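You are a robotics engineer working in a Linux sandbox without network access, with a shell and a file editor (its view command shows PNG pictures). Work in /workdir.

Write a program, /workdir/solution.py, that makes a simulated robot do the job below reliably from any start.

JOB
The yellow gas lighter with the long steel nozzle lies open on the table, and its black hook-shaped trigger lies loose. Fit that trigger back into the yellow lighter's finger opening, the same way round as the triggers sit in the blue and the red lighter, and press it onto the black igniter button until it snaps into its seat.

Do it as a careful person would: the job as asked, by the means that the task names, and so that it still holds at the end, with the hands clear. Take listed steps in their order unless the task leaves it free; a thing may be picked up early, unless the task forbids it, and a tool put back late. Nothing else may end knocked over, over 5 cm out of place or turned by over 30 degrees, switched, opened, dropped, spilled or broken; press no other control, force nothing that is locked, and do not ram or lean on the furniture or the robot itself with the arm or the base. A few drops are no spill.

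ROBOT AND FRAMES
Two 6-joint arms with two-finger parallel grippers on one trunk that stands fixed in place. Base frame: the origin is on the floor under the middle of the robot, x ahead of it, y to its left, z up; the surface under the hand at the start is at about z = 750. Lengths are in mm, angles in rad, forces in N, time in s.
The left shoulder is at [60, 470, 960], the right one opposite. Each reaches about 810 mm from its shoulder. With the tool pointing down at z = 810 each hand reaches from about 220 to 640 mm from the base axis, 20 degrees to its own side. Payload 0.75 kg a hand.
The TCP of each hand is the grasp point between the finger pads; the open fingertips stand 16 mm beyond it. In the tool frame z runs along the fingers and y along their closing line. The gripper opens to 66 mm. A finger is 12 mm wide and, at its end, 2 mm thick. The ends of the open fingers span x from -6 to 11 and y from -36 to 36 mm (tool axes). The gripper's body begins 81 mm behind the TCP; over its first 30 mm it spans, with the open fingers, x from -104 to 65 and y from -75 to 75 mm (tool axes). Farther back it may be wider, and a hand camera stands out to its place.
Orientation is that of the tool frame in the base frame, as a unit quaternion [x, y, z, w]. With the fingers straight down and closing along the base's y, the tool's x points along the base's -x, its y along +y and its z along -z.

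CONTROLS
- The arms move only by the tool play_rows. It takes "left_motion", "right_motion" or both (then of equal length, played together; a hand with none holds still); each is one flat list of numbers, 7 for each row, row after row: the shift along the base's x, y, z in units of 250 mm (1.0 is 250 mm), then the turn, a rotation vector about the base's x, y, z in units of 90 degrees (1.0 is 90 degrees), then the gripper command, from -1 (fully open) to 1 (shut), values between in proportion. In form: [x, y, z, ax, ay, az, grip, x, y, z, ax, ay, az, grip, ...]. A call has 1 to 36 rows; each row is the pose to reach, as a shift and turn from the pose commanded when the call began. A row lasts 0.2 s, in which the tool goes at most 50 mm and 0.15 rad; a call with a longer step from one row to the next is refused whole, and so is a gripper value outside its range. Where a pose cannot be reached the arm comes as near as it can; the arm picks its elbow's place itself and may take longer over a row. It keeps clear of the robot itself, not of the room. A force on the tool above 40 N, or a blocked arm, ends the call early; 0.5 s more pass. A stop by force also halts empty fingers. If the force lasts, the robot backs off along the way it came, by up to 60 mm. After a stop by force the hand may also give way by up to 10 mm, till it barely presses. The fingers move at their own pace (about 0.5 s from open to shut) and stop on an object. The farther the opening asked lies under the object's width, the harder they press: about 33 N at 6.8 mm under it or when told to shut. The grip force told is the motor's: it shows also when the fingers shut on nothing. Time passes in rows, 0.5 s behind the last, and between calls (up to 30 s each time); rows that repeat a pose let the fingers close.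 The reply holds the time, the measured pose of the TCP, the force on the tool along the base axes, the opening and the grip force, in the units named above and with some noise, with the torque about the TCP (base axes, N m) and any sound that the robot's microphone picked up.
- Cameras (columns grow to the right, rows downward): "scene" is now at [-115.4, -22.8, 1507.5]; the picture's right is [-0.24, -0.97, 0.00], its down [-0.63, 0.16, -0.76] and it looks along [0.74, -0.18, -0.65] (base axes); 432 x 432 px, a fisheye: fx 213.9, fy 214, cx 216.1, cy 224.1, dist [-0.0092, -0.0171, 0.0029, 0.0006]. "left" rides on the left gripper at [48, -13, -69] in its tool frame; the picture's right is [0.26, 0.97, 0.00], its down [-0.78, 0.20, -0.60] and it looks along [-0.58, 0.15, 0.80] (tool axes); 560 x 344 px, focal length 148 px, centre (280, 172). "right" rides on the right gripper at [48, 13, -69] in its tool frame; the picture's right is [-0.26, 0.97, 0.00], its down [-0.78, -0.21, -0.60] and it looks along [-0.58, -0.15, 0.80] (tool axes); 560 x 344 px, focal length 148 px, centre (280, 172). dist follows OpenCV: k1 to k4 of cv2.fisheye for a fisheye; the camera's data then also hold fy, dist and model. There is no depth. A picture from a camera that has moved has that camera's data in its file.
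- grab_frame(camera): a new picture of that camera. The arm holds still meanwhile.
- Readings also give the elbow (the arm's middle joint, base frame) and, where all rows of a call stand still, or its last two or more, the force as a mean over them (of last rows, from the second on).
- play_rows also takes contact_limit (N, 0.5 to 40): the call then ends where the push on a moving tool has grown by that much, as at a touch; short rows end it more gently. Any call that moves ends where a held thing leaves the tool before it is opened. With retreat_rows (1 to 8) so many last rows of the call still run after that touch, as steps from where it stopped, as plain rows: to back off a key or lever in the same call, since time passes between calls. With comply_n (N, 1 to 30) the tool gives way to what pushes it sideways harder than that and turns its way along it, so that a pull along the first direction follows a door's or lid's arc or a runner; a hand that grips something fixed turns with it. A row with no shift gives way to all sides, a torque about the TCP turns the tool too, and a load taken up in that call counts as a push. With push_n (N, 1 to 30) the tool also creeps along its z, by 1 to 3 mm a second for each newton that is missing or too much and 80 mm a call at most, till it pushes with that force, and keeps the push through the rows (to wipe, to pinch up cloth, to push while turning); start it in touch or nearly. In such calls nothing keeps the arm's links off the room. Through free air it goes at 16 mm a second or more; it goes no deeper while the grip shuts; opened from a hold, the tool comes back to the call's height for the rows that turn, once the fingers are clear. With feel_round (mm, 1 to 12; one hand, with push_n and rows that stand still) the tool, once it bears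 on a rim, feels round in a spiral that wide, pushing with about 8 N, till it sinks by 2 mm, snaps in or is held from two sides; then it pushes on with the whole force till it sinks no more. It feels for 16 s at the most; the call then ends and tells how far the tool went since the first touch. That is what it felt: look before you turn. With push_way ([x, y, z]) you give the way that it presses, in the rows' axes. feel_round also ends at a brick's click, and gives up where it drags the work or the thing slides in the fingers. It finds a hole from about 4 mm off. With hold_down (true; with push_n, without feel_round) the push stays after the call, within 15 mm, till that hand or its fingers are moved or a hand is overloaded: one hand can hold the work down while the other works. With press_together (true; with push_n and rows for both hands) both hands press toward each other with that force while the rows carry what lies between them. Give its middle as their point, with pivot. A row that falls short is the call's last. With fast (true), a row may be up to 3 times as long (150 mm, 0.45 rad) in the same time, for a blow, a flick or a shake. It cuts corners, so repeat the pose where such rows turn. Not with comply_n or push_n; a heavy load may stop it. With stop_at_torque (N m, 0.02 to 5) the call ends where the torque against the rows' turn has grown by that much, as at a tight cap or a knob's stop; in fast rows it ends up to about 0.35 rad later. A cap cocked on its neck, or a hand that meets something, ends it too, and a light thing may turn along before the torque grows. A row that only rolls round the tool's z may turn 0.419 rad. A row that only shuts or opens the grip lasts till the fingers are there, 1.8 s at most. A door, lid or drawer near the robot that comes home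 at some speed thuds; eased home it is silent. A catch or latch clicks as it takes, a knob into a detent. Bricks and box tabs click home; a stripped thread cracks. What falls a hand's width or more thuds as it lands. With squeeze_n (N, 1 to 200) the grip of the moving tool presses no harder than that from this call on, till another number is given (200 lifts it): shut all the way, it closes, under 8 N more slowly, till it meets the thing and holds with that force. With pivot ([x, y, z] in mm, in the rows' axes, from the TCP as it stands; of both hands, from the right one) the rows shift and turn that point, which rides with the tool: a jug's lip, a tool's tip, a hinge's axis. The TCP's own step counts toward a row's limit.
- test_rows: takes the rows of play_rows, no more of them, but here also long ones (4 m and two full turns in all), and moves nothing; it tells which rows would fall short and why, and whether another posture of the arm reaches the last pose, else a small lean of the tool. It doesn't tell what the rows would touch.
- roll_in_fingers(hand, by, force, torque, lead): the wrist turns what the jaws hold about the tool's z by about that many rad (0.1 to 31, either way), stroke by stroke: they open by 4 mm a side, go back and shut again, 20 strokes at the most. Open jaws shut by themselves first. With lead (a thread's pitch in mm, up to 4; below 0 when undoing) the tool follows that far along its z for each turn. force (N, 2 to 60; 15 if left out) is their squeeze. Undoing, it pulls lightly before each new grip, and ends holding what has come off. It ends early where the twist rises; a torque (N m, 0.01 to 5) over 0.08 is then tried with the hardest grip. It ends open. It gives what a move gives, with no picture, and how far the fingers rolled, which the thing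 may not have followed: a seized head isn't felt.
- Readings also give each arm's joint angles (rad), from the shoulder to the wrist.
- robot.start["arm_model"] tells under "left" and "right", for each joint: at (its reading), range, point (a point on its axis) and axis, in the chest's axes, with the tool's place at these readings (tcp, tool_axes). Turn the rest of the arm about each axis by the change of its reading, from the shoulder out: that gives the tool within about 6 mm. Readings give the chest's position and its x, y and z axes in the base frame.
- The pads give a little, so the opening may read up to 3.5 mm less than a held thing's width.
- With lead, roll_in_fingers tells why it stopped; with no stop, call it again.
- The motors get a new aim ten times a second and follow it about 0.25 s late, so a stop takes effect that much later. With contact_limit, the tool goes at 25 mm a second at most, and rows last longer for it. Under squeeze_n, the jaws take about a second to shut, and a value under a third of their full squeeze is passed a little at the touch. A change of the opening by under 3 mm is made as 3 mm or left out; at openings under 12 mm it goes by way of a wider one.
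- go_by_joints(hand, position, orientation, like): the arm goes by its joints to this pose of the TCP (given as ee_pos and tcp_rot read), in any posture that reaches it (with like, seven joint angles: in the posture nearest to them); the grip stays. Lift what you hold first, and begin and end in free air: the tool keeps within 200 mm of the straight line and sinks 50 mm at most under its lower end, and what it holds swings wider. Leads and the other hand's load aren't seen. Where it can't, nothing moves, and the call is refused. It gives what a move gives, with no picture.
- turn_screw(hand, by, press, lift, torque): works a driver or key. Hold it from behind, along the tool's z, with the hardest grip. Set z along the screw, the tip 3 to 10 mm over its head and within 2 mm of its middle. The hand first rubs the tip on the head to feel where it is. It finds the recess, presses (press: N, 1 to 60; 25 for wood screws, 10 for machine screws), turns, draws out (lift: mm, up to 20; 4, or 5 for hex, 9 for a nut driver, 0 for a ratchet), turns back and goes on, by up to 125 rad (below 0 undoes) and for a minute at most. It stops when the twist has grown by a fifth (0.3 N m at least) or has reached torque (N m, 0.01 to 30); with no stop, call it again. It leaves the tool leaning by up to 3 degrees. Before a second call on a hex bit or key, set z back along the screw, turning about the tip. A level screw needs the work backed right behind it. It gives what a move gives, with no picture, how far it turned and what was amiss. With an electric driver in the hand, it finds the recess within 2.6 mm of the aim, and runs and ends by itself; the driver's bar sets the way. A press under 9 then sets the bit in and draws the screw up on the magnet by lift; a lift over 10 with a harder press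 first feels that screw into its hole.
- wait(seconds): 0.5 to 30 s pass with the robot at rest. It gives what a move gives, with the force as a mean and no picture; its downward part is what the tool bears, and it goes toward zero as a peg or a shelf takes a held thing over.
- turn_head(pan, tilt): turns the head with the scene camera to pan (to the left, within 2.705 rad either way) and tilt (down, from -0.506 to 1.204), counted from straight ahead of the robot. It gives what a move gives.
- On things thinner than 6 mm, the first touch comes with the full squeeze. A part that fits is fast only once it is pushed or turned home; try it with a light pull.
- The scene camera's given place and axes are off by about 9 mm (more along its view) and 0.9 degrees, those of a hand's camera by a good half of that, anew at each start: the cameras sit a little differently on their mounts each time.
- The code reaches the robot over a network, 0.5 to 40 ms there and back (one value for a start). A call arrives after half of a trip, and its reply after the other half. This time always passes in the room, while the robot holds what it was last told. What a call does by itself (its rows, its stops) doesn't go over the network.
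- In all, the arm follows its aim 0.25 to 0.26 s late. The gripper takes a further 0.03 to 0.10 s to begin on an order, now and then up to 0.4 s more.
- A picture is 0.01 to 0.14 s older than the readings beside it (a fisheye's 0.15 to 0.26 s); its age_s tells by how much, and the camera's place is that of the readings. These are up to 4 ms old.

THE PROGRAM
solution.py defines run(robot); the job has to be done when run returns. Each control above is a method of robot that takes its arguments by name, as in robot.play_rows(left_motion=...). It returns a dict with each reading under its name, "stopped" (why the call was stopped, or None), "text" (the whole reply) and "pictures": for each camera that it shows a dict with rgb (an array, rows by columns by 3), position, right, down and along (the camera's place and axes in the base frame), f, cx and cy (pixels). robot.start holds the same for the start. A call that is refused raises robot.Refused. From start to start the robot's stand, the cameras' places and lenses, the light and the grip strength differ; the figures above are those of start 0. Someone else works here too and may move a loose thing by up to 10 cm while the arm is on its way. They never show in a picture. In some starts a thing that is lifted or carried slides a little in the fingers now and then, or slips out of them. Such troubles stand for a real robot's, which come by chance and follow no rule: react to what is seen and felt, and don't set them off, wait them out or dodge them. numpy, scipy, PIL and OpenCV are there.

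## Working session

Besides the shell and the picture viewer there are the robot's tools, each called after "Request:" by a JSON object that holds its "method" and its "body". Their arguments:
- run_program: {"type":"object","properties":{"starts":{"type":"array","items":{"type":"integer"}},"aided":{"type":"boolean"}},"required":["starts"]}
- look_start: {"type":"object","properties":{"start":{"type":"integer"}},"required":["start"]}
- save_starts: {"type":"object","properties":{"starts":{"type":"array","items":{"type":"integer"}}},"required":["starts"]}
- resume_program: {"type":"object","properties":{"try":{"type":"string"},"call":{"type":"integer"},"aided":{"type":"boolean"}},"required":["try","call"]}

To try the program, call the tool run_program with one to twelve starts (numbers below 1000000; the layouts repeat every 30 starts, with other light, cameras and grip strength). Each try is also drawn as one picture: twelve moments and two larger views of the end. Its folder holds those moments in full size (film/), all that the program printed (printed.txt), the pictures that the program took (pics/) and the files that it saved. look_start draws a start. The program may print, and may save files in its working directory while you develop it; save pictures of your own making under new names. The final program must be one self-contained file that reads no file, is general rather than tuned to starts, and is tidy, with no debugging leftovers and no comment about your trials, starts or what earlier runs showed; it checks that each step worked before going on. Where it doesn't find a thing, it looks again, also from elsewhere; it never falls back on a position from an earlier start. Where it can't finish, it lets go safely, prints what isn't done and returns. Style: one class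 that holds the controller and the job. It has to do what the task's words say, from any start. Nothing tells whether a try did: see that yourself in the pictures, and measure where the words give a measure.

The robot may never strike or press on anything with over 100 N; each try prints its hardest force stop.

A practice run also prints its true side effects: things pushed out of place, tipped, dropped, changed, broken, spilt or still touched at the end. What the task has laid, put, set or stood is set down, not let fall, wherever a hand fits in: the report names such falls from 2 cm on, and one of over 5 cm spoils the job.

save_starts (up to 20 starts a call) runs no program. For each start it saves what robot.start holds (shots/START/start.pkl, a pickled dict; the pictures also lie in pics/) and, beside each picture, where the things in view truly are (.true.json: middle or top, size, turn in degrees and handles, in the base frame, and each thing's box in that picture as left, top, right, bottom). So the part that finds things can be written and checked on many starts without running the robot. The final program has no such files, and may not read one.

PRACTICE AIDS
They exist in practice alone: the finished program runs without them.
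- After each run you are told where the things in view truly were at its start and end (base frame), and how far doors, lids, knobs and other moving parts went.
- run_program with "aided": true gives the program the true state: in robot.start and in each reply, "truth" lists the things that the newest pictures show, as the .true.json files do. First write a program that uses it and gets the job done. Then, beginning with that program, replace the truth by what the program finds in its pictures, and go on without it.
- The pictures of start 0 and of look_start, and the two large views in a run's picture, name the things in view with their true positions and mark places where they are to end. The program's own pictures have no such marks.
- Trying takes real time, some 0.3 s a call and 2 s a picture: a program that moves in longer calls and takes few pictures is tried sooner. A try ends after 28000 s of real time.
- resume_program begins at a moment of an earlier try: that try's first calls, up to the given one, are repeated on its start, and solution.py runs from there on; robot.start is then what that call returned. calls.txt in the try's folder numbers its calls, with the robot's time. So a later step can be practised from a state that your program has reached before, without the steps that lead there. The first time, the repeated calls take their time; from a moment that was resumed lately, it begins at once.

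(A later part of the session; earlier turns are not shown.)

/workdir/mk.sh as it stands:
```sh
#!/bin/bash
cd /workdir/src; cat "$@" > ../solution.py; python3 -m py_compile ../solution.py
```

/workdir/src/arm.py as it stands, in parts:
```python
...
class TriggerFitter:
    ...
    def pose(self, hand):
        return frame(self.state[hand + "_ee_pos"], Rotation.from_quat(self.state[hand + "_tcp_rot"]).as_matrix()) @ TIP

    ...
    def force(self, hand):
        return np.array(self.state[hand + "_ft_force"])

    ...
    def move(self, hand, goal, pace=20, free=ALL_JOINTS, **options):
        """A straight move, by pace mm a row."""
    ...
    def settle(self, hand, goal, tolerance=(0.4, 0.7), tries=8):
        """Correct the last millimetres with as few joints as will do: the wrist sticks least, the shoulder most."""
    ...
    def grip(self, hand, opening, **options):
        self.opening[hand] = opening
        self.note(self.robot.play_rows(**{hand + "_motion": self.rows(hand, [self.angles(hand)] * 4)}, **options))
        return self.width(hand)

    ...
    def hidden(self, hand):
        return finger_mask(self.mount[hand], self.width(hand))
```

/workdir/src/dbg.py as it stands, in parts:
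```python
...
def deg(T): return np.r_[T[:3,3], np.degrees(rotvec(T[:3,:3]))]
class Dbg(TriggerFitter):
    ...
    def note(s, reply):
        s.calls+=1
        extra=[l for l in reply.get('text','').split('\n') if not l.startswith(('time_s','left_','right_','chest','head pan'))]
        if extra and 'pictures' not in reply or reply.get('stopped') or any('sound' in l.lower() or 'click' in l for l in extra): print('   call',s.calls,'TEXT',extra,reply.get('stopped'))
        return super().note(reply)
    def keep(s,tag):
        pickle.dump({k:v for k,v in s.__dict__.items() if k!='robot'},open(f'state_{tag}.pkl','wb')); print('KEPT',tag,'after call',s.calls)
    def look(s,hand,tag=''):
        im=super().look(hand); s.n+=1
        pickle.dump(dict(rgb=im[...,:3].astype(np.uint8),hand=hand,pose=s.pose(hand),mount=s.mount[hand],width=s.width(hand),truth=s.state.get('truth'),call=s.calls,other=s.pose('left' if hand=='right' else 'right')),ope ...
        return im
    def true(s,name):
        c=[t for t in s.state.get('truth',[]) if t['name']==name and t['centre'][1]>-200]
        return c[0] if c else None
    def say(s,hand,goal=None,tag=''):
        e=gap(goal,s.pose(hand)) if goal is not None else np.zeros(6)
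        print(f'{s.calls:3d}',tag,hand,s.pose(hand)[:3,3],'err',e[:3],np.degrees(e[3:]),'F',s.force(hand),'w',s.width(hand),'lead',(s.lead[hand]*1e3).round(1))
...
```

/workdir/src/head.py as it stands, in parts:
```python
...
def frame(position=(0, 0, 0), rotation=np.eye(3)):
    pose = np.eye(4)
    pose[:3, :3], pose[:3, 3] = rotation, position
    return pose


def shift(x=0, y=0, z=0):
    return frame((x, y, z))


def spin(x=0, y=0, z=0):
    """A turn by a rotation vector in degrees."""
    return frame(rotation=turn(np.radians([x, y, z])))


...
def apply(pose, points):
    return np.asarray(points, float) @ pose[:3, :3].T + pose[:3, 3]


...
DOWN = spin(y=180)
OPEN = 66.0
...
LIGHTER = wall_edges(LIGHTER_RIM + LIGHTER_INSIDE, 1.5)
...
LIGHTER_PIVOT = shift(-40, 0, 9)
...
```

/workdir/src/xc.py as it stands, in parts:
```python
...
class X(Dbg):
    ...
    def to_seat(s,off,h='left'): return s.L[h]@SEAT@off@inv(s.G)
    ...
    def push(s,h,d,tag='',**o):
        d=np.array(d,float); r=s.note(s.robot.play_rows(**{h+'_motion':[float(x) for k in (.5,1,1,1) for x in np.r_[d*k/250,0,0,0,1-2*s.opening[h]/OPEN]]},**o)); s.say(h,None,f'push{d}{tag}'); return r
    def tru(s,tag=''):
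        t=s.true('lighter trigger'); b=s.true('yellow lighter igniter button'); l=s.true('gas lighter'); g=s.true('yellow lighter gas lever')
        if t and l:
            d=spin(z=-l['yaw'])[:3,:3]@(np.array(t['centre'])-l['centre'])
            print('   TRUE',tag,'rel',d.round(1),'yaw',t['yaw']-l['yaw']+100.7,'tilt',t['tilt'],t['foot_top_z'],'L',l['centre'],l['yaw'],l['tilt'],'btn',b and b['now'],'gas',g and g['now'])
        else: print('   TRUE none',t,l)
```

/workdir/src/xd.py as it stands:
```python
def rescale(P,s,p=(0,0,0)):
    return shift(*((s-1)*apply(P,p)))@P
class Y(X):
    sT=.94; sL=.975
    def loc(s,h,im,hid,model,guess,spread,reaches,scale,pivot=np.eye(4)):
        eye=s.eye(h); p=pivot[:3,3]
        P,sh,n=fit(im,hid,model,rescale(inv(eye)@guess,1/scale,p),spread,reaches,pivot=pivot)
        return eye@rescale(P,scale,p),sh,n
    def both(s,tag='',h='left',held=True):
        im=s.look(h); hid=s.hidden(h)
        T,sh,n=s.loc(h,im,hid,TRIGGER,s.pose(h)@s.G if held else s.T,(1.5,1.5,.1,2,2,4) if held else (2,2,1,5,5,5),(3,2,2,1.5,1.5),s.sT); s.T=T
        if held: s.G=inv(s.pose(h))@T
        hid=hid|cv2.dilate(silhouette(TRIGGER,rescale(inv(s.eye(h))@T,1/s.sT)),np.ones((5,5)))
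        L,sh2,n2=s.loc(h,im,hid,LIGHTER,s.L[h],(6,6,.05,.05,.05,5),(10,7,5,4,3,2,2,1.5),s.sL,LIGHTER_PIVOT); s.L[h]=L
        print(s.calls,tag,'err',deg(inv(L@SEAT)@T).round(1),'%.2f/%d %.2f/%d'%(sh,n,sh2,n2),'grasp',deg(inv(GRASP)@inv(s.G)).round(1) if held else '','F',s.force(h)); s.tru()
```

View /workdir/v/a.png

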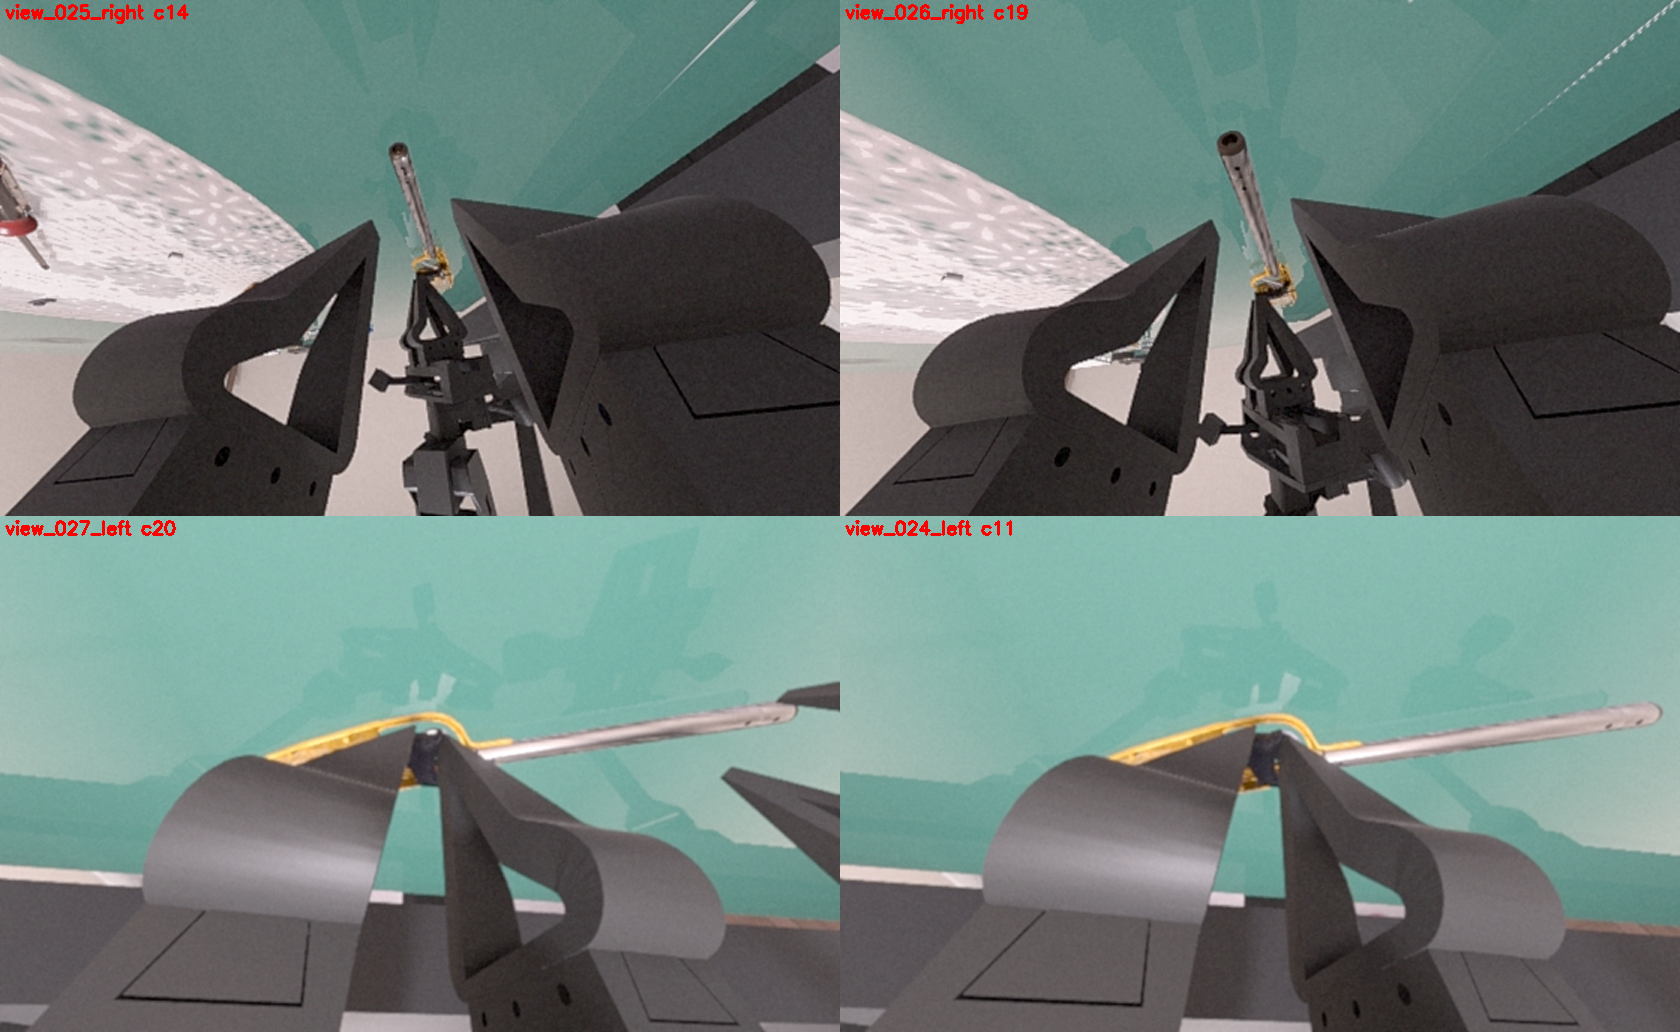

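```bash
cd /workdir/src; cat > x13.py <<'EOF'
GRASP = shift(-6.5, 9.0, 0.5) @ spin(z=-90-8) @ DOWN
def run(robot):
    c=Y(robot,'/workdir/runs/028_start0/state_r.pkl'); h='left'; r='right'; c.calls=0; c.verbose=False
    L=shift(324,67,750)@spin(z=-72)
    H=lambda x,z: L@shift(x,-5,z)@spin(y=30)@spin(z=180)@DOWN
    c.move(r,H(108,12),4); c.settle(r,H(108,12),(1,1),3); c.say(r,H(108,12)); c.look(r)
    c.move(r,H(108,6),3); c.settle(r,H(108,6),(1,1),3); c.say(r,H(108,6)); c.look(r); c.both()
    print(c.grip(r,0)); c.say(r,H(108,6)); c.look(r); c.both(); 
    l=c.true('gas lighter')
    for k in range(2):
        im=c.look(h); hid=c.hidden(h)
        c.L[h],sh,n=c.loc(h,im,hid,LIGHTER,c.L[h],(6,6,.5,2,2,5),(10,7,5,4,3,2,2,1.5),c.sL,LIGHTER_PIVOT); print(deg(c.L[h]),sh,n)
    g=c.to_seat(shift(6,0,14)@spin(z=1)); c.move(h,g,4); ok=c.settle(h,g); c.both(f'{ok}')
    g=c.to_seat(shift(6,0,14)@spin(z=1)); ok=c.settle(h,g); c.both(f'{ok}')
    c.keep('held')
EOF
cd ..; ./mk.sh head.py arm.py dbg.py xc.py xd.py x13.py
```

```text
(no output)
```

Request:
{"method": "resume_program", "body": {"try": "028_start0", "call": 101, "aided": true}}

```text
start 0: the program ran to its end; ended at 116 s after 27 calls; force stops 0; side effects: lighter was pushed out of place; lighter is still touched; lighter trigger is still touched; picture: runs/029_start0/film.png
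truly, at the start (base frame, mm): yellow lighter igniter button middle [277.0, 111.0, 759.0], slid to -0.0 (shut 0.0, open 4.0); lighter trigger middle [385.0, 13.0, 754.0], turned -90.0 degrees; ignition wire middle [305.0, 108.0, 761.0]; gas lighter middle [331.0, 105.0, 757.0], turned 0.0 degrees; gas hose middle [298.0, 105.0, 756.0]; yellow lighter gas lever middle [266.0, 101.0, 761.0], slid to -0.0 (shut 0.0, open 4.0); tape roll middle [572.0, 345.0, 763.0], turned -70.0 degrees; lighter cover middle [548.0, 184.0, 755.0], turned 58.0 degrees; small screwdriver middle [575.0, -7.0, 758.0], turned 51.0 degrees; tweezers middle [505.0, 476.0, 754.0], turned -8.0 degrees; lighter cover middle [525.0, -243.0, 764.0], turned 3.0 degrees; lighter trigger middle [548.0, -239.0, 759.0], turned -90.0 degrees; gas lighter middle [581.0, -240.0, 757.0], turned 3.0 degrees; pliers middle [498.0, 562.0, 758.0], turned -22.0 degrees; tape tile middle [635.0, 425.0, 751.0], turned -82.0 degrees; lighter collar middle [640.0, -16.0, 759.0], turned -174.0 degrees
truly, at the end (base frame, mm): yellow lighter igniter button middle [308.0, 120.0, 759.0], slid to -0.0 (shut 0.0, open 4.0); lighter trigger middle [316.0, 95.0, 774.0], turned -170.0 degrees; ignition wire middle [314.0, 93.0, 758.0]; gas lighter middle [321.0, 67.0, 757.0], turned -70.0 degrees; small screwdriver middle [575.0, -7.0, 758.0], turned 51.0 degrees; nozzle insulator middle [537.0, 45.0, 754.0], turned -62.0 degrees; lighter cover middle [525.0, -243.0, 764.0], turned 3.0 degrees; lace mat middle [600.0, 100.0, 750.0], its own corners [[476.0, 273.0, 750.0], [476.0, -73.0, 750.0], [724.0, -74.0, 750.0], [724.0, 273.0, 750.0]], 100% lying open; lighter cover middle [535.0, -317.0, 764.0], turned -4.0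 degrees; tape roll middle [572.0, 345.0, 763.0], turned -70.0 degrees; tweezers middle [505.0, 476.0, 754.0], turned -8.0 degrees
truly, parts that move: yellow lighter igniter button slides from 0 (shut) to 4 (open) mm: -0 at the start, -0 to -0 on the way, -0 at the end; yellow lighter gas lever slides from 0 (shut) to 4 (open) mm: -0 at the start, -0 to -0 on the way, -0 at the end
  3  right [352.56 -36.99 761.59] err [-0.06  0.27 -0.41] [-1.21  0.66  0.85] F [-12.5 -12.1   4.5] w 33.9 lead [-0.4  6.3 -3.9 -1.2  1.8  2. ]
  7  right [352.13 -38.03 755.75] err [-0.49 -0.77 -0.25] [-0.6   1.03  1.09] F [-12.7 -11.8   3.4] w 33.9 lead [-1.8  6.7 -3.1  1.2  0.5 -2. ]
9  err [ 10.2   0.9  13.7  -1.7  -1.  -15.9] 0.00/0 0.71/89 grasp [ 1.6 -0.6 -0.5  0.7  0.5 -0. ] F [ 3.8 -4.5 -4.6]
   TRUE  rel [-22.5   5.2  16. ] yaw 340.7 tilt 0 [769.0, 777.0] L [324.0, 67.0, 757.0] -72.0 0 btn None gas None
9.3
 10  right [352.83 -36.9  755.88] err [ 0.21  0.36 -0.12] [-0.47  1.35  1.25] F [-11.6  -9.4   4. ] w 9.3 lead [-1.8  6.7 -3.1  1.2  0.5 -2. ]
12  err [ 10.4   5.5  13.9  -1.7  -0.9 -18.1] 0.00/0 0.71/70 grasp [ 1.6 -0.6 -0.5  0.7  0.5 -0. ] F [ 3.6 -4.7 -4.4]
   TRUE  rel [-20.3   8.5  16. ] yaw 338.7 tilt 0 [769.0, 777.0] L [321.0, 67.0, 757.0] -70.0 0 btn None gas None
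[324.76  68.26 753.4   -4.36   0.23 -68.56] 1.0 100
[324.66  68.25 753.45  -5.03   0.76 -68.54] 1.0 100
24 True err [ 8.3 -1.1 13.6  0.5  0.5  1.4] 0.00/0 0.68/76 grasp [ 1.6 -0.6 -0.5  0.7  0.5 -0. ] F [ 6.6 -7.8 -2.3]
   TRUE  rel [-26.1   4.2  17. ] yaw 0.7000000000000028 tilt 3 [769.0, 779.0] L [321.0, 67.0, 757.0] -70.0 0 btn -0.0 gas None
27 True err [ 5.9  0.1 13.5  0.7  1.   1.2] 0.00/0 0.71/68 grasp [ 1.6 -0.6 -0.5  0.7  0.5 -0. ] F [-1.3  1.2 -1.9]
   TRUE  rel [-28.    4.9  17. ] yaw 0.7000000000000028 tilt 2 [769.0, 779.0] L [321.0, 67.0, 757.0] -70.0 0 btn -0.0 gas None
KEPT held after call 27
```

```bash
cd /workdir/src; cat > x14.py <<'EOF'
GRASP = shift(-6.5, 9.0, 0.5) @ spin(z=-90-8) @ DOWN
def run(robot):
    c=Y(robot,'/workdir/runs/029_start0/state_held.pkl'); h='left'; r='right'; c.calls=0; c.verbose=False
    L=c.L[h]; yaw=np.degrees(np.arctan2(L[1,0],L[0,0])); P=apply(L,(-33,2,9)); c.L[h]=frame(P)@spin(z=yaw)@shift(33,-2,-9); c.L[h][2,3]=750.7; print(deg(c.L[h]))
    c.both(); c.both()
    for x,up in ((6,8),(6,3),(6,0),(4,0),(2,0),(0.5,0)):
        g=c.to_seat(shift(x,-1.3,up)@spin(z=0.5)); ok=c.settle(h,g,tries=4); c.both(f'x{x} up{up} {ok}')
        if (x,up) in ((6,0),(0.5,0)): c.keep(f'x{int(x)}')
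    d=-c.L[h][:3,0]
    for k in range(8):
        c.push(h,d*2); c.say(r); c.both(f'push {k}')
    c.keep('pushed')
EOF
cd ..; ./mk.sh head.py arm.py dbg.py xc.py xd.py x14.py; tail -2 runs/029_start0/calls.txt
```

```text
127 115.7 s play_rows
128 115.7 s grab_frame
```

Request:
{"method": "resume_program", "body": {"try": "029_start0", "call": 128, "aided": true}}

```text
start 0: the program ran to its end; ended at 150 s after 48 calls; force stops 0; side effects: lighter was pushed out of place; lighter is still touched; lighter trigger is still touched; picture: runs/030_start0/film.png
truly, at the start (base frame, mm): yellow lighter igniter button middle [277.0, 111.0, 759.0], slid to -0.0 (shut 0.0, open 4.0); lighter trigger middle [385.0, 13.0, 754.0], turned -90.0 degrees; ignition wire middle [305.0, 108.0, 761.0]; gas lighter middle [331.0, 105.0, 757.0], turned 0.0 degrees; gas hose middle [298.0, 105.0, 756.0]; yellow lighter gas lever middle [266.0, 101.0, 761.0], slid to -0.0 (shut 0.0, open 4.0); tape roll middle [572.0, 345.0, 763.0], turned -70.0 degrees; lighter cover middle [548.0, 184.0, 755.0], turned 58.0 degrees; small screwdriver middle [575.0, -7.0, 758.0], turned 51.0 degrees; tweezers middle [505.0, 476.0, 754.0], turned -8.0 degrees; lighter cover middle [525.0, -243.0, 764.0], turned 3.0 degrees; lighter trigger middle [548.0, -239.0, 759.0], turned -90.0 degrees; gas lighter middle [581.0, -240.0, 757.0], turned 3.0 degrees; pliers middle [498.0, 562.0, 758.0], turned -22.0 degrees; tape tile middle [635.0, 425.0, 751.0], turned -82.0 degrees; lighter collar middle [640.0, -16.0, 759.0], turned -174.0 degrees
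truly, at the end (base frame, mm): lighter trigger middle [305.0, 106.0, 758.0], turned -171.0 degrees; gas lighter middle [313.0, 74.0, 757.0], turned -70.0 degrees; nozzle insulator middle [537.0, 45.0, 754.0], turned -62.0 degrees; small screwdriver middle [575.0, -7.0, 758.0], turned 51.0 degrees; lighter cover middle [548.0, 184.0, 755.0], turned 58.0 degrees; lighter cover middle [525.0, -243.0, 764.0], turned 3.0 degrees; lace mat middle [600.0, 100.0, 750.0], its own corners [[476.0, 273.0, 750.0], [476.0, -73.0, 750.0], [724.0, -74.0, 750.0], [724.0, 273.0, 750.0]], 100% lying open; lighter cover middle [535.0, -317.0, 764.0], turned -4.0 degrees; tape roll middle [572.0, 345.0, 763.0], turned -70.0 degrees; tweezers middle [505.0, 476.0, 754.0], turned -8.0 degrees
truly, parts that move: yellow lighter igniter button slides from 0 (shut) to 4 (open) mm: -0 at the start, -0 to -0 on the way, -0 at the end; yellow lighter gas lever slides from 0 (shut) to 4 (open) mm: -0 at the start, -0 to -0 on the way, -0 at the end
7.2  9.2  3.6 -1.4 -4.8]
 39  right [350.99 -34.03 754.81] err [0. 0. 0.] [0. 0. 0.] F [0.6 3.6 2.1] w 9.3 lead [-1.8  6.7 -3.1  1.2  0.5 -2. ]
40 push 3 err [ 0.1  0.2 -1.4  0.9  0.6  0.3] 0.00/0 0.97/30 grasp [ 1.6 -0.6 -0.5  0.7  0.5 -0. ] F [ 10.1 -17.2  -2.2]
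   TRUE  rel [-32.8   3.4   1. ] yaw -0.29999999999999716 tilt 1 [754.0, 762.0] L [318.0, 69.0, 757.0] -70.0 1 btn None gas None
 41 push[-0.7   1.87  0.  ] left [319.1  116.17 759.68] err [0. 0. 0.] [0. 0. 0.] F [ 11.1 -18.3  -3. ] w 11.5 lead [-0.7  7.2  9.2  3.6 -1.4 -4.8]
 41  right [349.89 -32.98 754.92] err [0. 0. 0.] [0. 0. 0.] F [-0.9  5.   0.5] w 9.3 lead [-1.8  6.7 -3.1  1.2  0.5 -2. ]
42 push 4 err [-0.3  0.1 -1.3  0.8  0.4  0.6] 0.00/0 0.87/27 grasp [ 1.6 -0.6 -0.5  0.7  0.5 -0. ] F [ 11.1 -18.3  -3. ]
   TRUE  rel [-32.5   4.4   1. ] yaw -0.29999999999999716 tilt 1 [754.0, 762.0] L [316.0, 70.0, 757.0] -70.0 1 btn None gas None
 43 push[-0.7   1.87  0.  ] left [317.8  117.24 759.48] err [0. 0. 0.] [0. 0. 0.] F [ 11.4 -19.6  -3.2] w 11.5 lead [-0.7  7.2  9.2  3.6 -1.4 -4.8]
 43  right [348.74 -31.79 755.22] err [0. 0. 0.] [0. 0. 0.] F [-0.2  5.1  0.7] w 9.3 lead [-1.8  6.7 -3.1  1.2  0.5 -2. ]
44 push 5 err [-0.1  0.2 -1.4  0.8  0.3  0.6] 0.00/0 0.93/27 grasp [ 1.6 -0.6 -0.5  0.7  0.5 -0. ] F [ 11.4 -19.6  -3.2]
   TRUE  rel [-33.4   4.7   1. ] yaw -0.29999999999999716 tilt 1 [754.0, 762.0] L [315.0, 71.0, 757.0] -70.0 0 btn None gas None
 45 push[-0.7   1.87  0.  ] left [316.71 118.51 759.38] err [0. 0. 0.] [0. 0. 0.] F [ 10.8 -20.2  -4.9] w 11.5 lead [-0.7  7.2  9.2  3.6 -1.4 -4.8]
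 45  right [347.43 -30.75 755.14] err [0. 0. 0.] [0. 0. 0.] F [-1.4  5.  -0.2] w 9.3 lead [-1.8  6.7 -3.1  1.2  0.5 -2. ]
46 push 6 err [-0.3  0.1 -1.5  0.8  0.2  0.7] 0.00/0 0.93/27 grasp [ 1.6 -0.6 -0.5  0.7  0.5 -0. ] F [ 10.8 -20.2  -4.9]
   TRUE  rel [-32.8   3.4   1. ] yaw -0.29999999999999716 tilt 1 [754.0, 762.0] L [314.0, 73.0, 757.0] -70.0 0 btn None gas None
 47 push[-0.7   1.87  0.  ] left [315.71 119.71 759.18] err [0. 0. 0.] [0. 0. 0.] F [ 10.  -21.4  -5.2] w 11.5 lead [-0.7  7.2  9.2  3.6 -1.4 -4.8]
 47  right [346.31 -29.67 755.33] err [0. 0. 0.] [0. 0. 0.] F [-1.7  7.   0.4] w 9.3 lead [-1.8  6.7 -3.1  1.2  0.5 -2. ]
48 push 7 err [-0.3  0.2 -1.7  0.8  0.2  0.7] 0.00/0 0.93/27 grasp [ 1.6 -0.6 -0.5  0.7  0.5 -0. ] F [ 10.  -21.4  -5.2]
   TRUE  rel [-32.8   3.4   1. ] yaw -0.29999999999999716 tilt 1 [754.0, 762.0] L [313.0, 74.0, 757.0] -70.0 0 btn None gas None
KEPT pushed after call 48
```

```bash
cd /workdir; cat runs/030_start0/printed.txt | cut -c1-190 | head -42
```

```text
[325.25  71.3  750.7    0.     0.   -68.84]
1  err [ 4.6  1.4 14.9 -3.6 -1.1  2.7] 0.00/0 0.75/76 grasp [ 1.6 -0.6 -0.5  0.7  0.5 -0. ] F [-0.2  0.6 -3.1]
   TRUE  rel [-28.    4.9  17. ] yaw 0.7000000000000028 tilt 2 [769.0, 779.0] L [321.0, 67.0, 757.0] -70.0 0 btn -0.0 gas None
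2  err [ 4.8  1.5 14.9 -3.6 -1.1  2.7] 0.00/0 0.74/73 grasp [ 1.6 -0.6 -0.5  0.7  0.5 -0. ] F [-0.2  0.6 -3.1]
   TRUE  rel [-28.    4.9  17. ] yaw 0.7000000000000028 tilt 2 [769.0, 779.0] L [321.0, 67.0, 757.0] -70.0 0 btn -0.0 gas None
7 x6 up8 True err [ 6.1 -2.5  8.1  0.  -1.7  0.2] 0.00/0 0.75/80 grasp [ 1.6 -0.6 -0.5  0.7  0.5 -0. ] F [ 3.3 -3.1 -2.4]
   TRUE  rel [-27.2   1.4  10. ] yaw -1.2999999999999972 tilt 3 [762.0, 773.0] L [321.0, 67.0, 757.0] -70.0 0 btn -0.0 gas None
12 x6 up3 False err [6.4 0.  3.  0.8 0.2 0.1] 0.00/0 0.81/39 grasp [ 1.6 -0.6 -0.5  0.7  0.5 -0. ] F [-5.6  8.2  0.5]
   TRUE  rel [-26.5   3.3   5. ] yaw -1.2999999999999972 tilt 2 [758.0, 767.0] L [321.0, 67.0, 757.0] -70.0 0 btn None gas None
17 x6 up0 False err [ 6.2 -1.1  0.6  0.6 -0.4  0.1] 0.00/0 0.82/42 grasp [ 1.6 -0.6 -0.5  0.7  0.5 -0. ] F [ 0.8 -0.8  1.3]
   TRUE  rel [-26.8   2.3   3. ] yaw -1.2999999999999972 tilt 2 [755.0, 764.0] L [321.0, 67.0, 757.0] -70.0 0 btn None gas None
KEPT x6 after call 17
22 x4 up0 False err [ 3.5 -2.3  0.3  0.3  0.4  0.3] 0.00/0 0.78/53 grasp [ 1.6 -0.6 -0.5  0.7  0.5 -0. ] F [ 0.1 -0.1  0.4]
   TRUE  rel [-29.4   1.1   2. ] yaw -1.2999999999999972 tilt 2 [755.0, 764.0] L [321.0, 67.0, 757.0] -70.0 0 btn None gas None
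27 x2 up0 False err [ 2.9 -1.5  0.4  0.5  0.6  0.2] 0.00/0 0.75/46 grasp [ 1.6 -0.6 -0.5  0.7  0.5 -0. ] F [-0.3 -0.5  0.4]
   TRUE  rel [-30.3   1.5   2. ] yaw -1.2999999999999972 tilt 2 [755.0, 764.0] L [321.0, 67.0, 757.0] -70.0 0 btn None gas None
32 x0.5 up0 False err [1.5 0.2 0.5 1.  1.  0.4] 0.00/0 0.88/30 grasp [ 1.6 -0.6 -0.5  0.7  0.5 -0. ] F [ 3.3 -3.3  2.1]
   TRUE  rel [-31.4   4.6   2. ] yaw -1.2999999999999972 tilt 3 [754.0, 764.0] L [320.0, 67.0, 757.0] -69.0 1 btn None gas None
KEPT x0 after call 32
 33 push[-0.7   1.87  0.  ] left [323.09 111.8  760.79] err [0. 0. 0.] [0. 0. 0.] F [  8.2 -10.5   2.4] w 11.5 lead [-0.7  7.2  9.2  3.6 -1.4 -4.8]
 33  right [353.74 -36.02 754.8 ] err [0. 0. 0.] [0. 0. 0.] F [1.9 2.7 2. ] w 9.3 lead [-1.8  6.7 -3.1  1.2  0.5 -2. ]
34 push 0 err [ 1.3  0.1 -0.2  0.9  0.9  0.3] 0.00/0 0.91/31 grasp [ 1.6 -0.6 -0.5  0.7  0.5 -0. ] F [  8.2 -10.5   2.4]
   TRUE  rel [-31.5   4.    2. ] yaw -1.2999999999999972 tilt 2 [754.0, 763.0] L [320.0, 67.0, 757.0] -70.0 1 btn None gas None
 35 push[-0.7   1.87  0.  ] left [322.32 112.47 759.89] err [0. 0. 0.] [0. 0. 0.] F [  9.8 -15.1  -0.1] w 11.5 lead [-0.7  7.2  9.2  3.6 -1.4 -4.8]
 35  right [353.44 -35.72 754.6 ] err [0. 0. 0.] [0. 0. 0.] F [1.2 2.4 1.6] w 9.3 lead [-1.8  6.7 -3.1  1.2  0.5 -2. ]
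36 push 1 err [ 0.8  0.3 -1.1  1.   0.7  0.2] 0.00/0 0.93/28 grasp [ 1.6 -0.6 -0.5  0.7  0.5 -0. ] F [  9.8 -15.1  -0.1]
   TRUE  rel [-32.7   4.    1. ] yaw -1.2999999999999972 tilt 1 [754.0, 762.0] L [320.0, 67.0, 757.0] -69.0 1 btn None gas None
 37 push[-0.7   1.87  0.  ] left [321.09 113.64 759.49] err [0. 0. 0.] [0. 0. 0.] F [ 10.5 -16.   -0.6] w 11.5 lead [-0.7  7.2  9.2  3.6 -1.4 -4.8]
 37  right [352.42 -35.15 754.59] err [0. 0. 0.] [0. 0. 0.] F [1.1 2.5 1. ] w 9.3 lead [-1.8  6.7 -3.1  1.2  0.5 -2. ]
38 push 2 err [-0.   0.1 -1.5  0.9  0.6  0.2] 0.00/0 0.94/29 grasp [ 1.6 -0.6 -0.5  0.7  0.5 -0. ] F [ 10.5 -16.   -0.6]
   TRUE  rel [-32.7   4.    1. ] yaw -1.2999999999999972 tilt 1 [754.0, 762.0] L [319.0, 68.0, 757.0] -69.0 1 btn None gas None
 39 push[-0.7   1.87  0.  ] left [319.99 115.14 759.59] err [0. 0. 0.] [0. 0. 0.] F [ 10.1 -17.2  -2.2] w 11.5 lead [-0.7  7.2  9.2  3.6 -1.4 -4.8]
 39  right [350.99 -34.03 754.81] err [0. 0. 0.] [0. 0. 0.] F [0.6 3.6 2.1] w 9.3 lead [-1.8  6.7 -3.1  1.2  0.5 -2. ]
40 push 3 err [ 0.1  0.2 -1.4  0.9  0.6  0.3] 0.00/0 0.97/30 grasp [ 1.6 -0.6 -0.5  0.7  0.5 -0. ] F [ 10.1 -17.2  -2.2]
   TRUE  rel [-32.8   3.4   1. ] yaw -0.29999999999999716 tilt 1 [754.0, 762.0] L [318.0, 69.0, 757.0] -70.0 1 btn None gas None
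 41 push[-0.7   1.87  0.  ] left [319.1  116.17 759.68] err [0. 0. 0.] [0. 0. 0.] F [ 11.1 -18.3  -3. ] w 11.5 lead [-0.7  7.2  9.2  3.6 -1.4 -4.8]
 41  right [349.89 -32.98 754.92] err [0. 0. 0.] [0. 0. 0.] F [-0.9  5.   0.5] w 9.3 lead [-1.8  6.7 -3.1  1.2  0.5 -2. ]
42 push 4 err [-0.3  0.1 -1.3  0.8  0.4  0.6] 0.00/0 0.87/27 grasp [ 1.6 -0.6 -0.5  0.7  0.5 -0. ] F [ 11.1 -18.3  -3. ]
   TRUE  rel [-32.5   4.4   1. ] yaw -0.29999999999999716 tilt 1 [754.0, 762.0] L [316.0, 70.0, 757.0] -70.0 1 btn None gas None
 43 push[-0.7   1.87  0.  ] left [317.8  117.24 759.48] err [0. 0. 0.] [0. 0. 0.] F [ 11.4 -19.6  -3.2] w 11.5 lead [-0.7  7.2  9.2  3.6 -1.4 -4.8]
 43  right [348.74 -31.79 755.22] err [0. 0. 0.] [0. 0. 0.] F [-0.2  5.1  0.7] w 9.3 lead [-1.8  6.7 -3.1  1.2  0.5 -2. ]
44 push 5 err [-0.1  0.2 -1.4  0.8  0.3  0.6] 0.00/0 0.93/27 grasp [ 1.6 -0.6 -0.5  0.7  0.5 -0. ] F [ 11.4 -19.6  -3.2]
```

```bash
cd /workdir/src; cat > xe.py <<'EOF'
GRASP = shift(-6.5, 9.0, 0.5) @ spin(z=-90-8) @ DOWN
class Z(Y):
    def push2(s,dl,dr,tag='',**o):
        m={h+'_motion':[float(x) for k in (.5,1,1,1) for x in np.r_[np.array(d,float)*k/250,0,0,0,1-2*s.opening[h]/OPEN]] for h,d in (('left',dl),('right',dr))}
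        r=s.note(s.robot.play_rows(**m,**o)); R=s.L['left'][:3,:3].T
        print(s.calls,tag,'FL',(R@s.force('left')).round(1),'FR',(R@s.force('right')).round(1),'pl',(R@s.pose('left')[:3,3]).round(1),'pr',(R@s.pose('right')[:3,3]).round(1)); return r
    def t2(s,tag=''):
        s.look('right'); t=s.true('lighter trigger')
        if t is None or s.true('gas lighter') is None: s.look('left')
        s.tru(tag)
EOF
cat > x15.py <<'EOF'
def run(robot):
    c=Z(robot,'/workdir/runs/030_start0/state_pushed.pkl'); h='left'; r='right'; c.calls=0; c.verbose=False
    d=-c.L[h][:3,0]; y=c.L[h][:3,1]
    for k in range(6):
        c.push2(d*1.5-y*1,-d*3,f'push {k}'); c.both()
    for k in range(8):
        c.push2(-d*3,d*3,f'pull {k}'); c.both()
EOF
cd ..; ./mk.sh head.py arm.py dbg.py xc.py xd.py xe.py x15.py; tail -1 runs/030_start0/calls.txt
```

```text
176 149.6 s grab_frame
```

Request:
{"method": "resume_program", "body": {"try": "030_start0", "call": 176, "aided": true}}

```text
start 0: the program ran to its end; ended at 169 s after 28 calls; force stops 0; side effects: lighter was pushed out of place; lighter is still touched; lighter trigger is still touched; picture: runs/031_start0/film.png
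truly, at the start (base frame, mm): yellow lighter igniter button middle [277.0, 111.0, 759.0], slid to -0.0 (shut 0.0, open 4.0); lighter trigger middle [385.0, 13.0, 754.0], turned -90.0 degrees; ignition wire middle [305.0, 108.0, 761.0]; gas lighter middle [331.0, 105.0, 757.0], turned 0.0 degrees; gas hose middle [298.0, 105.0, 756.0]; yellow lighter gas lever middle [266.0, 101.0, 761.0], slid to -0.0 (shut 0.0, open 4.0); tape roll middle [572.0, 345.0, 763.0], turned -70.0 degrees; lighter cover middle [548.0, 184.0, 755.0], turned 58.0 degrees; small screwdriver middle [575.0, -7.0, 758.0], turned 51.0 degrees; tweezers middle [505.0, 476.0, 754.0], turned -8.0 degrees; lighter cover middle [525.0, -243.0, 764.0], turned 3.0 degrees; lighter trigger middle [548.0, -239.0, 759.0], turned -90.0 degrees; gas lighter middle [581.0, -240.0, 757.0], turned 3.0 degrees; pliers middle [498.0, 562.0, 758.0], turned -22.0 degrees; tape tile middle [635.0, 425.0, 751.0], turned -82.0 degrees; lighter collar middle [640.0, -16.0, 759.0], turned -174.0 degrees
truly, at the end (base frame, mm): lighter trigger middle [304.0, 99.0, 762.0], turned -171.0 degrees; gas lighter middle [316.0, 70.0, 760.0], turned -69.0 degrees; ignition wire middle [307.0, 95.0, 760.0]; small screwdriver middle [575.0, -7.0, 758.0], turned 51.0 degrees; nozzle insulator middle [537.0, 45.0, 754.0], turned -62.0 degrees; lighter cover middle [548.0, 184.0, 755.0], turned 58.0 degrees; lighter cover middle [525.0, -243.0, 764.0], turned 3.0 degrees; lace mat middle [600.0, 100.0, 750.0], its own corners [[476.0, 273.0, 750.0], [476.0, -73.0, 750.0], [724.0, -74.0, 750.0], [724.0, 273.0, 750.0]], 100% lying open; lighter cover middle [535.0, -317.0, 764.0], turned -4.0 degrees; tape roll middle [572.0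, 345.0, 763.0], turned -70.0 degrees; tweezers middle [505.0, 476.0, 754.0], turned -8.0 degrees
truly, parts that move: yellow lighter igniter button slides from 0 (shut) to 4 (open) mm: -0 at the start, -0 to 0.5 on the way, 0.5 at the end; yellow lighter gas lever slides from 0 (shut) to 4 (open) mm: -0 at the start, -0 to -0 on the way, -0 at the end
 TRUE  rel [-33.7   4.4   3. ] yaw -1.2999999999999972 tilt 2 [758.0, 768.0] L [307.0, 71.0, 760.0] -69.0 2 btn None gas None
15 pull 1 FL [ 6.2 -2.6 -4.9] FR [-15.8   2.2   0.4] pl [  2.6 331.2 765.3] pr [153.  306.9 755.5]
16  err [-1.8  2.   4.6  0.8 -1.4 -0.4] 0.00/0 0.83/40 grasp [ 1.6 -0.6 -0.5  0.7  0.5 -0. ] F [-0.2 -6.7 -4.9]
   TRUE  rel [-33.7   4.4   3. ] yaw -1.2999999999999972 tilt 2 [759.0, 769.0] L [307.0, 71.0, 761.0] -69.0 2 btn None gas None
17 pull 2 FL [ 0.1 -2.6 -0.4] FR [-8.9 -6.9  0.2] pl [  5.8 331.3 767.4] pr [156.2 306.5 755.1]
18  err [-1.6  2.7  6.6  0.9 -1.3 -0.6] 0.00/0 0.85/41 grasp [ 1.6 -0.6 -0.5  0.7  0.5 -0. ] F [-2.4 -1.  -0.4]
   TRUE  rel [-32.7   4.    3. ] yaw -1.2999999999999972 tilt 2 [762.0, 771.0] L [308.0, 70.0, 763.0] -69.0 3 btn None gas None
19 pull 3 FL [-3.9 -3.6  1.4] FR [ -4.  -10.3   1.3] pl [  7.6 332.  767.4] pr [157.7 307.3 755.4]
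20  err [-1.5  2.7  6.6  1.  -0.8 -0.8] 0.00/0 0.87/41 grasp [ 1.6 -0.6 -0.5  0.7  0.5 -0. ] F [-4.8  2.3  1.4]
   TRUE  rel [-33.7   4.4   3. ] yaw -1.2999999999999972 tilt 2 [762.0, 771.0] L [309.0, 69.0, 763.0] -69.0 3 btn None gas None
21 pull 4 FL [-8.6 -2.6  2.5] FR [ -0.8 -13.7   2.2] pl [  9.6 332.7 766.6] pr [159.3 308.4 755.7]
22  err [-1.4  2.3  5.7  1.1 -0.5 -1. ] 0.00/0 0.86/44 grasp [ 1.6 -0.6 -0.5  0.7  0.5 -0. ] F [-5.6  7.   2.5]
   TRUE  rel [-32.7   4.    3. ] yaw -1.2999999999999972 tilt 1 [761.0, 770.0] L [310.0, 69.0, 762.0] -69.0 3 btn None gas None
23 pull 5 FL [-8.4 -2.5  3.7] FR [  2.8 -14.7   3.1] pl [ 10.8 333.2 765.9] pr [160.5 309.6 755.8]
24  err [-0.8  2.1  5.   0.9 -0.1 -1.1] 0.00/0 0.85/40 grasp [ 1.6 -0.6 -0.5  0.7  0.5 -0. ] F [-5.5  6.9  3.7]
   TRUE  rel [-33.    3.6   2. ] yaw -2.299999999999997 tilt 1 [760.0, 769.0] L [312.0, 68.0, 762.0] -68.0 2 btn None gas None
25 pull 6 FL [-11.8  -2.6   3.1] FR [  4.6 -13.9   4.1] pl [ 11.4 333.4 764. ] pr [161.3 311.  755.6]
26  err [-0.8 -0.1  3.   1.   0.5 -1. ] 0.00/0 0.76/53 grasp [ 1.6 -0.6 -0.5  0.7  0.5 -0. ] F [-6.8 10.   3.1]
   TRUE  rel [-32.5   2.3   2. ] yaw -2.299999999999997 tilt 1 [758.0, 767.0] L [313.0, 69.0, 761.0] -68.0 2 btn None gas None
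27 pull 7 FL [-13.1  -3.9   3.7] FR [  7.  -15.2   4.1] pl [ 13.  334.3 763.6] pr [160.3 313.2 755.3]
28  err [ 1.6 -2.6  2.6  0.9  0.6 -0.3] 0.00/0 0.74/67 grasp [ 1.6 -0.6 -0.5  0.7  0.5 -0. ] F [-8.5 10.7  3.7]
   TRUE  rel [-31.4  -0.8   2. ] yaw -1.2999999999999972 tilt 1 [758.0, 766.0] L [316.0, 70.0, 760.0] -69.0 2 btn None gas None
```

```bash
cd /workdir; cat runs/031_start0/printed.txt | cut -c1-150 | head -24
```

```text
1 push 0 FL [26.3  4.1 -5.2] FR [-11.6   2.8  -0.4] pl [ -2.8 337.5 759.4] pr [147.9 314.2 755.6]
2  err [-0.5  0.3 -1.4  0.8 -0.   0.6] 0.00/0 1.00/29 grasp [ 1.6 -0.6 -0.5  0.7  0.5 -0. ] F [ 13.  -23.2  -5.2]
   TRUE  rel [-32.8   3.4   0. ] yaw -0.29999999999999716 tilt 1 [754.0, 763.0] L [313.0, 74.0, 758.0] -70.0 0 btn None gas None
3 push 1 FL [26.   3.9 -4.5] FR [-16.5  10.6   0.2] pl [ -3.2 336.6 760. ] pr [147.4 314.1 755.6]
4  err [-0.4  0.5 -0.9  0.9 -0.2  0.2] 0.00/0 1.00/31 grasp [ 1.6 -0.6 -0.5  0.7  0.5 -0. ] F [ 12.7 -23.   -4.5]
   TRUE  rel [-32.7   4.    1. ] yaw -1.2999999999999972 tilt 1 [754.0, 763.0] L [312.0, 74.0, 758.0] -69.0 0 btn None gas None
5 push 2 FL [27.6  3.  -6.2] FR [-20.5  13.9   0.5] pl [ -1.8 335.  759.8] pr [149.1 311.7 755.1]
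6  err [-0.5  0.2 -1.1  0.9 -0.4 -0. ] 0.00/0 0.91/32 grasp [ 1.6 -0.6 -0.5  0.7  0.5 -0. ] F [ 12.5 -24.8  -6.2]
   TRUE  rel [-33.7   4.4   1. ] yaw -1.2999999999999972 tilt 1 [754.0, 763.0] L [310.0, 73.0, 758.0] -69.0 1 btn None gas None
7 push 3 FL [30.9  3.4 -7.2] FR [-22.7  17.4  -0.8] pl [ -0.8 333.5 760.7] pr [149.9 309.7 754.4]
8  err [-0.5  0.6 -0.1  0.9 -0.8 -0.1] 0.00/0 0.94/34 grasp [ 1.6 -0.6 -0.5  0.7  0.5 -0. ] F [ 14.2 -27.7  -7.2]
   TRUE  rel [-33.7   4.4   1. ] yaw -1.2999999999999972 tilt 2 [755.0, 764.0] L [309.0, 73.0, 758.0] -69.0 1 btn None gas None
9 push 4 FL [32.8  1.9 -7.3] FR [-25.2  16.8   0.1] pl [ -0.5 331.9 762.1] pr [150.4 308.6 754.5]
10  err [-0.9  0.9  1.3  0.9 -1.  -0.4] 0.00/0 0.93/37 grasp [ 1.6 -0.6 -0.5  0.7  0.5 -0. ] F [ 13.5 -29.9  -7.3]
   TRUE  rel [-33.1   3.1   2. ] yaw -1.2999999999999972 tilt 2 [756.0, 766.0] L [308.0, 73.0, 759.0] -69.0 2 btn None gas None
11 push 5 FL [34.9  2.4 -5.6] FR [-27.9  17.8   0.7] pl [  2.5 331.3 763.6] pr [153.2 306.1 755.3]
12  err [-1.6  1.4  2.9  0.9 -1.5 -0.2] 0.00/0 0.86/37 grasp [ 1.6 -0.6 -0.5  0.7  0.5 -0. ] F [ 14.9 -31.6  -5.6]
   TRUE  rel [-33.7   4.4   2. ] yaw -1.2999999999999972 tilt 2 [758.0, 767.0] L [307.0, 72.0, 760.0] -69.0 2 btn None gas None
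13 pull 0 FL [12.2 -1.2 -5.5] FR [-19.2   4.4  -0.1] pl [  1.4 331.2 763.9] pr [152.1 306.7 755.4]
14  err [-1.5  1.5  3.2  0.9 -1.5 -0.2] 0.00/0 0.84/38 grasp [ 1.6 -0.6 -0.5  0.7  0.5 -0. ] F [  3.3 -11.8  -5.5]
   TRUE  rel [-33.7   4.4   3. ] yaw -1.2999999999999972 tilt 2 [758.0, 768.0] L [307.0, 71.0, 760.0] -69.0 2 btn None gas None
15 pull 1 FL [ 6.2 -2.6 -4.9] FR [-15.8   2.2   0.4] pl [  2.6 331.2 765.3] pr [153.  306.9 755.5]
16  err [-1.8  2.   4.6  0.8 -1.4 -0.4] 0.00/0 0.83/40 grasp [ 1.6 -0.6 -0.5  0.7  0.5 -0. ] F [-0.2 -6.7 -4.9]
   TRUE  rel [-33.7   4.4   3. ] yaw -1.2999999999999972 tilt 2 [759.0, 769.0] L [307.0, 71.0, 761.0] -69.0 2 btn None gas None
```

```bash
cd /workdir/src; cat > x16.py <<'EOF'
def run(robot):
    c=Z(robot,'/workdir/runs/030_start0/state_pushed.pkl'); h='left'; r='right'; c.calls=0; c.verbose=False
    d=-c.L[h][:3,0]; y=c.L[h][:3,1]
    for k in range(3):
        c.push2(-d*5,d*0,f'relax {k}'); c.both()
    c.opening[h]=20; c.push2(0*d,0*d,'open'); c.look(h); c.tru()
    c.push2((0,0,15),0*d,'up'); c.look(h); c.tru()
    c.opening[h]=50; c.push2((0,0,10),0*d,'up'); c.look(h); c.tru(); c.look(r)
    c.keep('rel')
EOF
cd ..; ./mk.sh head.py arm.py dbg.py xc.py xd.py xe.py x16.py
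```

```text
(no output)
```

Request:
{"method": "resume_program", "body": {"try": "030_start0", "call": 176, "aided": true}}

```text
start 0: the program ran to its end; ended at 159 s after 13 calls; force stops 0; side effects: lighter was pushed out of place; lighter is still touched; picture: runs/032_start0/film.png
truly, at the start (base frame, mm): yellow lighter igniter button middle [277.0, 111.0, 759.0], slid to -0.0 (shut 0.0, open 4.0); lighter trigger middle [385.0, 13.0, 754.0], turned -90.0 degrees; ignition wire middle [305.0, 108.0, 761.0]; gas lighter middle [331.0, 105.0, 757.0], turned 0.0 degrees; gas hose middle [298.0, 105.0, 756.0]; yellow lighter gas lever middle [266.0, 101.0, 761.0], slid to -0.0 (shut 0.0, open 4.0); tape roll middle [572.0, 345.0, 763.0], turned -70.0 degrees; lighter cover middle [548.0, 184.0, 755.0], turned 58.0 degrees; small screwdriver middle [575.0, -7.0, 758.0], turned 51.0 degrees; tweezers middle [505.0, 476.0, 754.0], turned -8.0 degrees; lighter cover middle [525.0, -243.0, 764.0], turned 3.0 degrees; lighter trigger middle [548.0, -239.0, 759.0], turned -90.0 degrees; gas lighter middle [581.0, -240.0, 757.0], turned 3.0 degrees; pliers middle [498.0, 562.0, 758.0], turned -22.0 degrees; tape tile middle [635.0, 425.0, 751.0], turned -82.0 degrees; lighter collar middle [640.0, -16.0, 759.0], turned -174.0 degrees
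truly, at the end (base frame, mm): yellow lighter igniter button middle [307.0, 122.0, 759.0], slid to -0.0 (shut 0.0, open 4.0); lighter trigger middle [309.0, 98.0, 759.0], turned -177.0 degrees; gas lighter middle [319.0, 69.0, 757.0], turned -70.0 degrees; gas hose middle [307.0, 100.0, 756.0]; yellow lighter gas lever middle [293.0, 128.0, 761.0], slid to -0.0 (shut 0.0, open 4.0); ignition wire middle [312.0, 94.0, 757.0]; yellow lighter flame lever middle [278.0, 133.0, 760.0], turned to 0.0 degrees (shut -14.0, open 14.0); small screwdriver middle [575.0, -7.0, 758.0], turned 51.0 degrees; nozzle insulator middle [537.0, 45.0, 754.0], turned -62.0 degrees; lighter cover middle [548.0, 184.0, 755.0], turned 58.0 degrees; lighter cover middle [525.0, -243.0, 764.0], turned 3.0 degrees; lace mat middle [600.0, 100.0, 750.0], its own corners [[476.0, 273.0, 750.0], [476.0, -73.0, 750.0], [724.0, -74.0, 750.0], [724.0, 273.0, 750.0]], 100% lying open; lighter cover middle [535.0, -317.0, 764.0], turned -4.0 degrees; tape roll middle [572.0, 345.0, 763.0], turned -70.0 degrees; tweezers middle [505.0, 476.0, 754.0], turned -8.0 degrees
truly, parts that move: yellow lighter igniter button slides from 0 (shut) to 4 (open) mm: -0 at the start, -0 to 0.1 on the way, -0 at the end; yellow lighter gas lever slides from 0 (shut) to 4 (open) mm: -0 at the start, -0 to -0 on the way, -0 at the end; yellow lighter flame lever turns from -14 (shut) to 14 (open) degrees: 0 at the start, 0 to 0 on the way, 0 at the end
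1 relax 0 FL [-3.3 -2.7 -2.4] FR [-5.  -0.3  0.7] pl [ -2.1 337.9 760.3] pr [148.1 314.4 755.4]
2  err [-0.3  0.6 -0.5  0.7  0.3  0.7] 0.00/0 0.93/26 grasp [ 1.6 -0.6 -0.5  0.7  0.5 -0. ] F [-3.7  2.1 -2.4]
   TRUE  rel [-32.8   3.4   1. ] yaw -0.29999999999999716 tilt 1 [755.0, 763.0] L [313.0, 74.0, 758.0] -70.0 1 btn None gas None
3 relax 1 FL [-10.4  -2.7   2.2] FR [-5.1  0.6  0.1] pl [  2.  339.3 763.7] pr [151.9 316.8 755. ]
4  err [ 1.3 -0.7  2.7  0.9  0.3  0.9] 0.00/0 0.78/49 grasp [ 1.6 -0.6 -0.5  0.7  0.5 -0. ] F [-6.1  8.8  2.2]
   TRUE  rel [-32.2   2.1   6. ] yaw -0.29999999999999716 tilt 2 [758.0, 767.0] L [317.0, 71.0, 757.0] -70.0 0 btn None gas None
5 relax 2 FL [-15.5  -4.3   3.3] FR [-1.1  1.5  0.9] pl [  3.2 340.4 762.9] pr [153.  319.1 754.9]
6  err [ 1.1 -1.1  2.   0.9  0.6  0.7] 0.00/0 0.75/48 grasp [ 1.6 -0.6 -0.5  0.7  0.5 -0. ] F [-9.3 13.1  3.3]
   TRUE  rel [-32.2   2.1   5. ] yaw -0.29999999999999716 tilt 2 [757.0, 766.0] L [319.0, 69.0, 757.0] -70.0 1 btn None gas None
7 open FL [4.6 1.  0.6] FR [-0.6  1.   1.7] pl [  4.6 340.5 762.8] pr [154.4 318.6 754.8]
   TRUE  rel [-32.2   2.1   2. ] yaw -1.2999999999999972 tilt 6 [753.0, 765.0] L [319.0, 69.0, 757.0] -70.0 1 btn None gas None
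9 up FL [-2.2 -1.1 -7.3] FR [-1.4  0.8  0.2] pl [  0.1 338.7 764.4] pr [154.4 318.5 754.7]
   TRUE  rel [-32.2   2.1   5. ] yaw 1.7000000000000028 tilt 5 [756.0, 768.0] L [319.0, 69.0, 757.0] -70.0 1 btn 0.1 gas None
11 up FL [-1.6 -1.5 -8.8] FR [-1.2  0.8  1.9] pl [ -2.3 338.3 771.7] pr [154.5 318.5 754.7]
   TRUE  rel [-30.7   0.5   2. ] yaw -6.299999999999997 tilt 6 [753.0, 765.0] L [319.0, 69.0, 757.0] -70.0 1 btn -0.0 gas -0.0
KEPT rel after call 13
```

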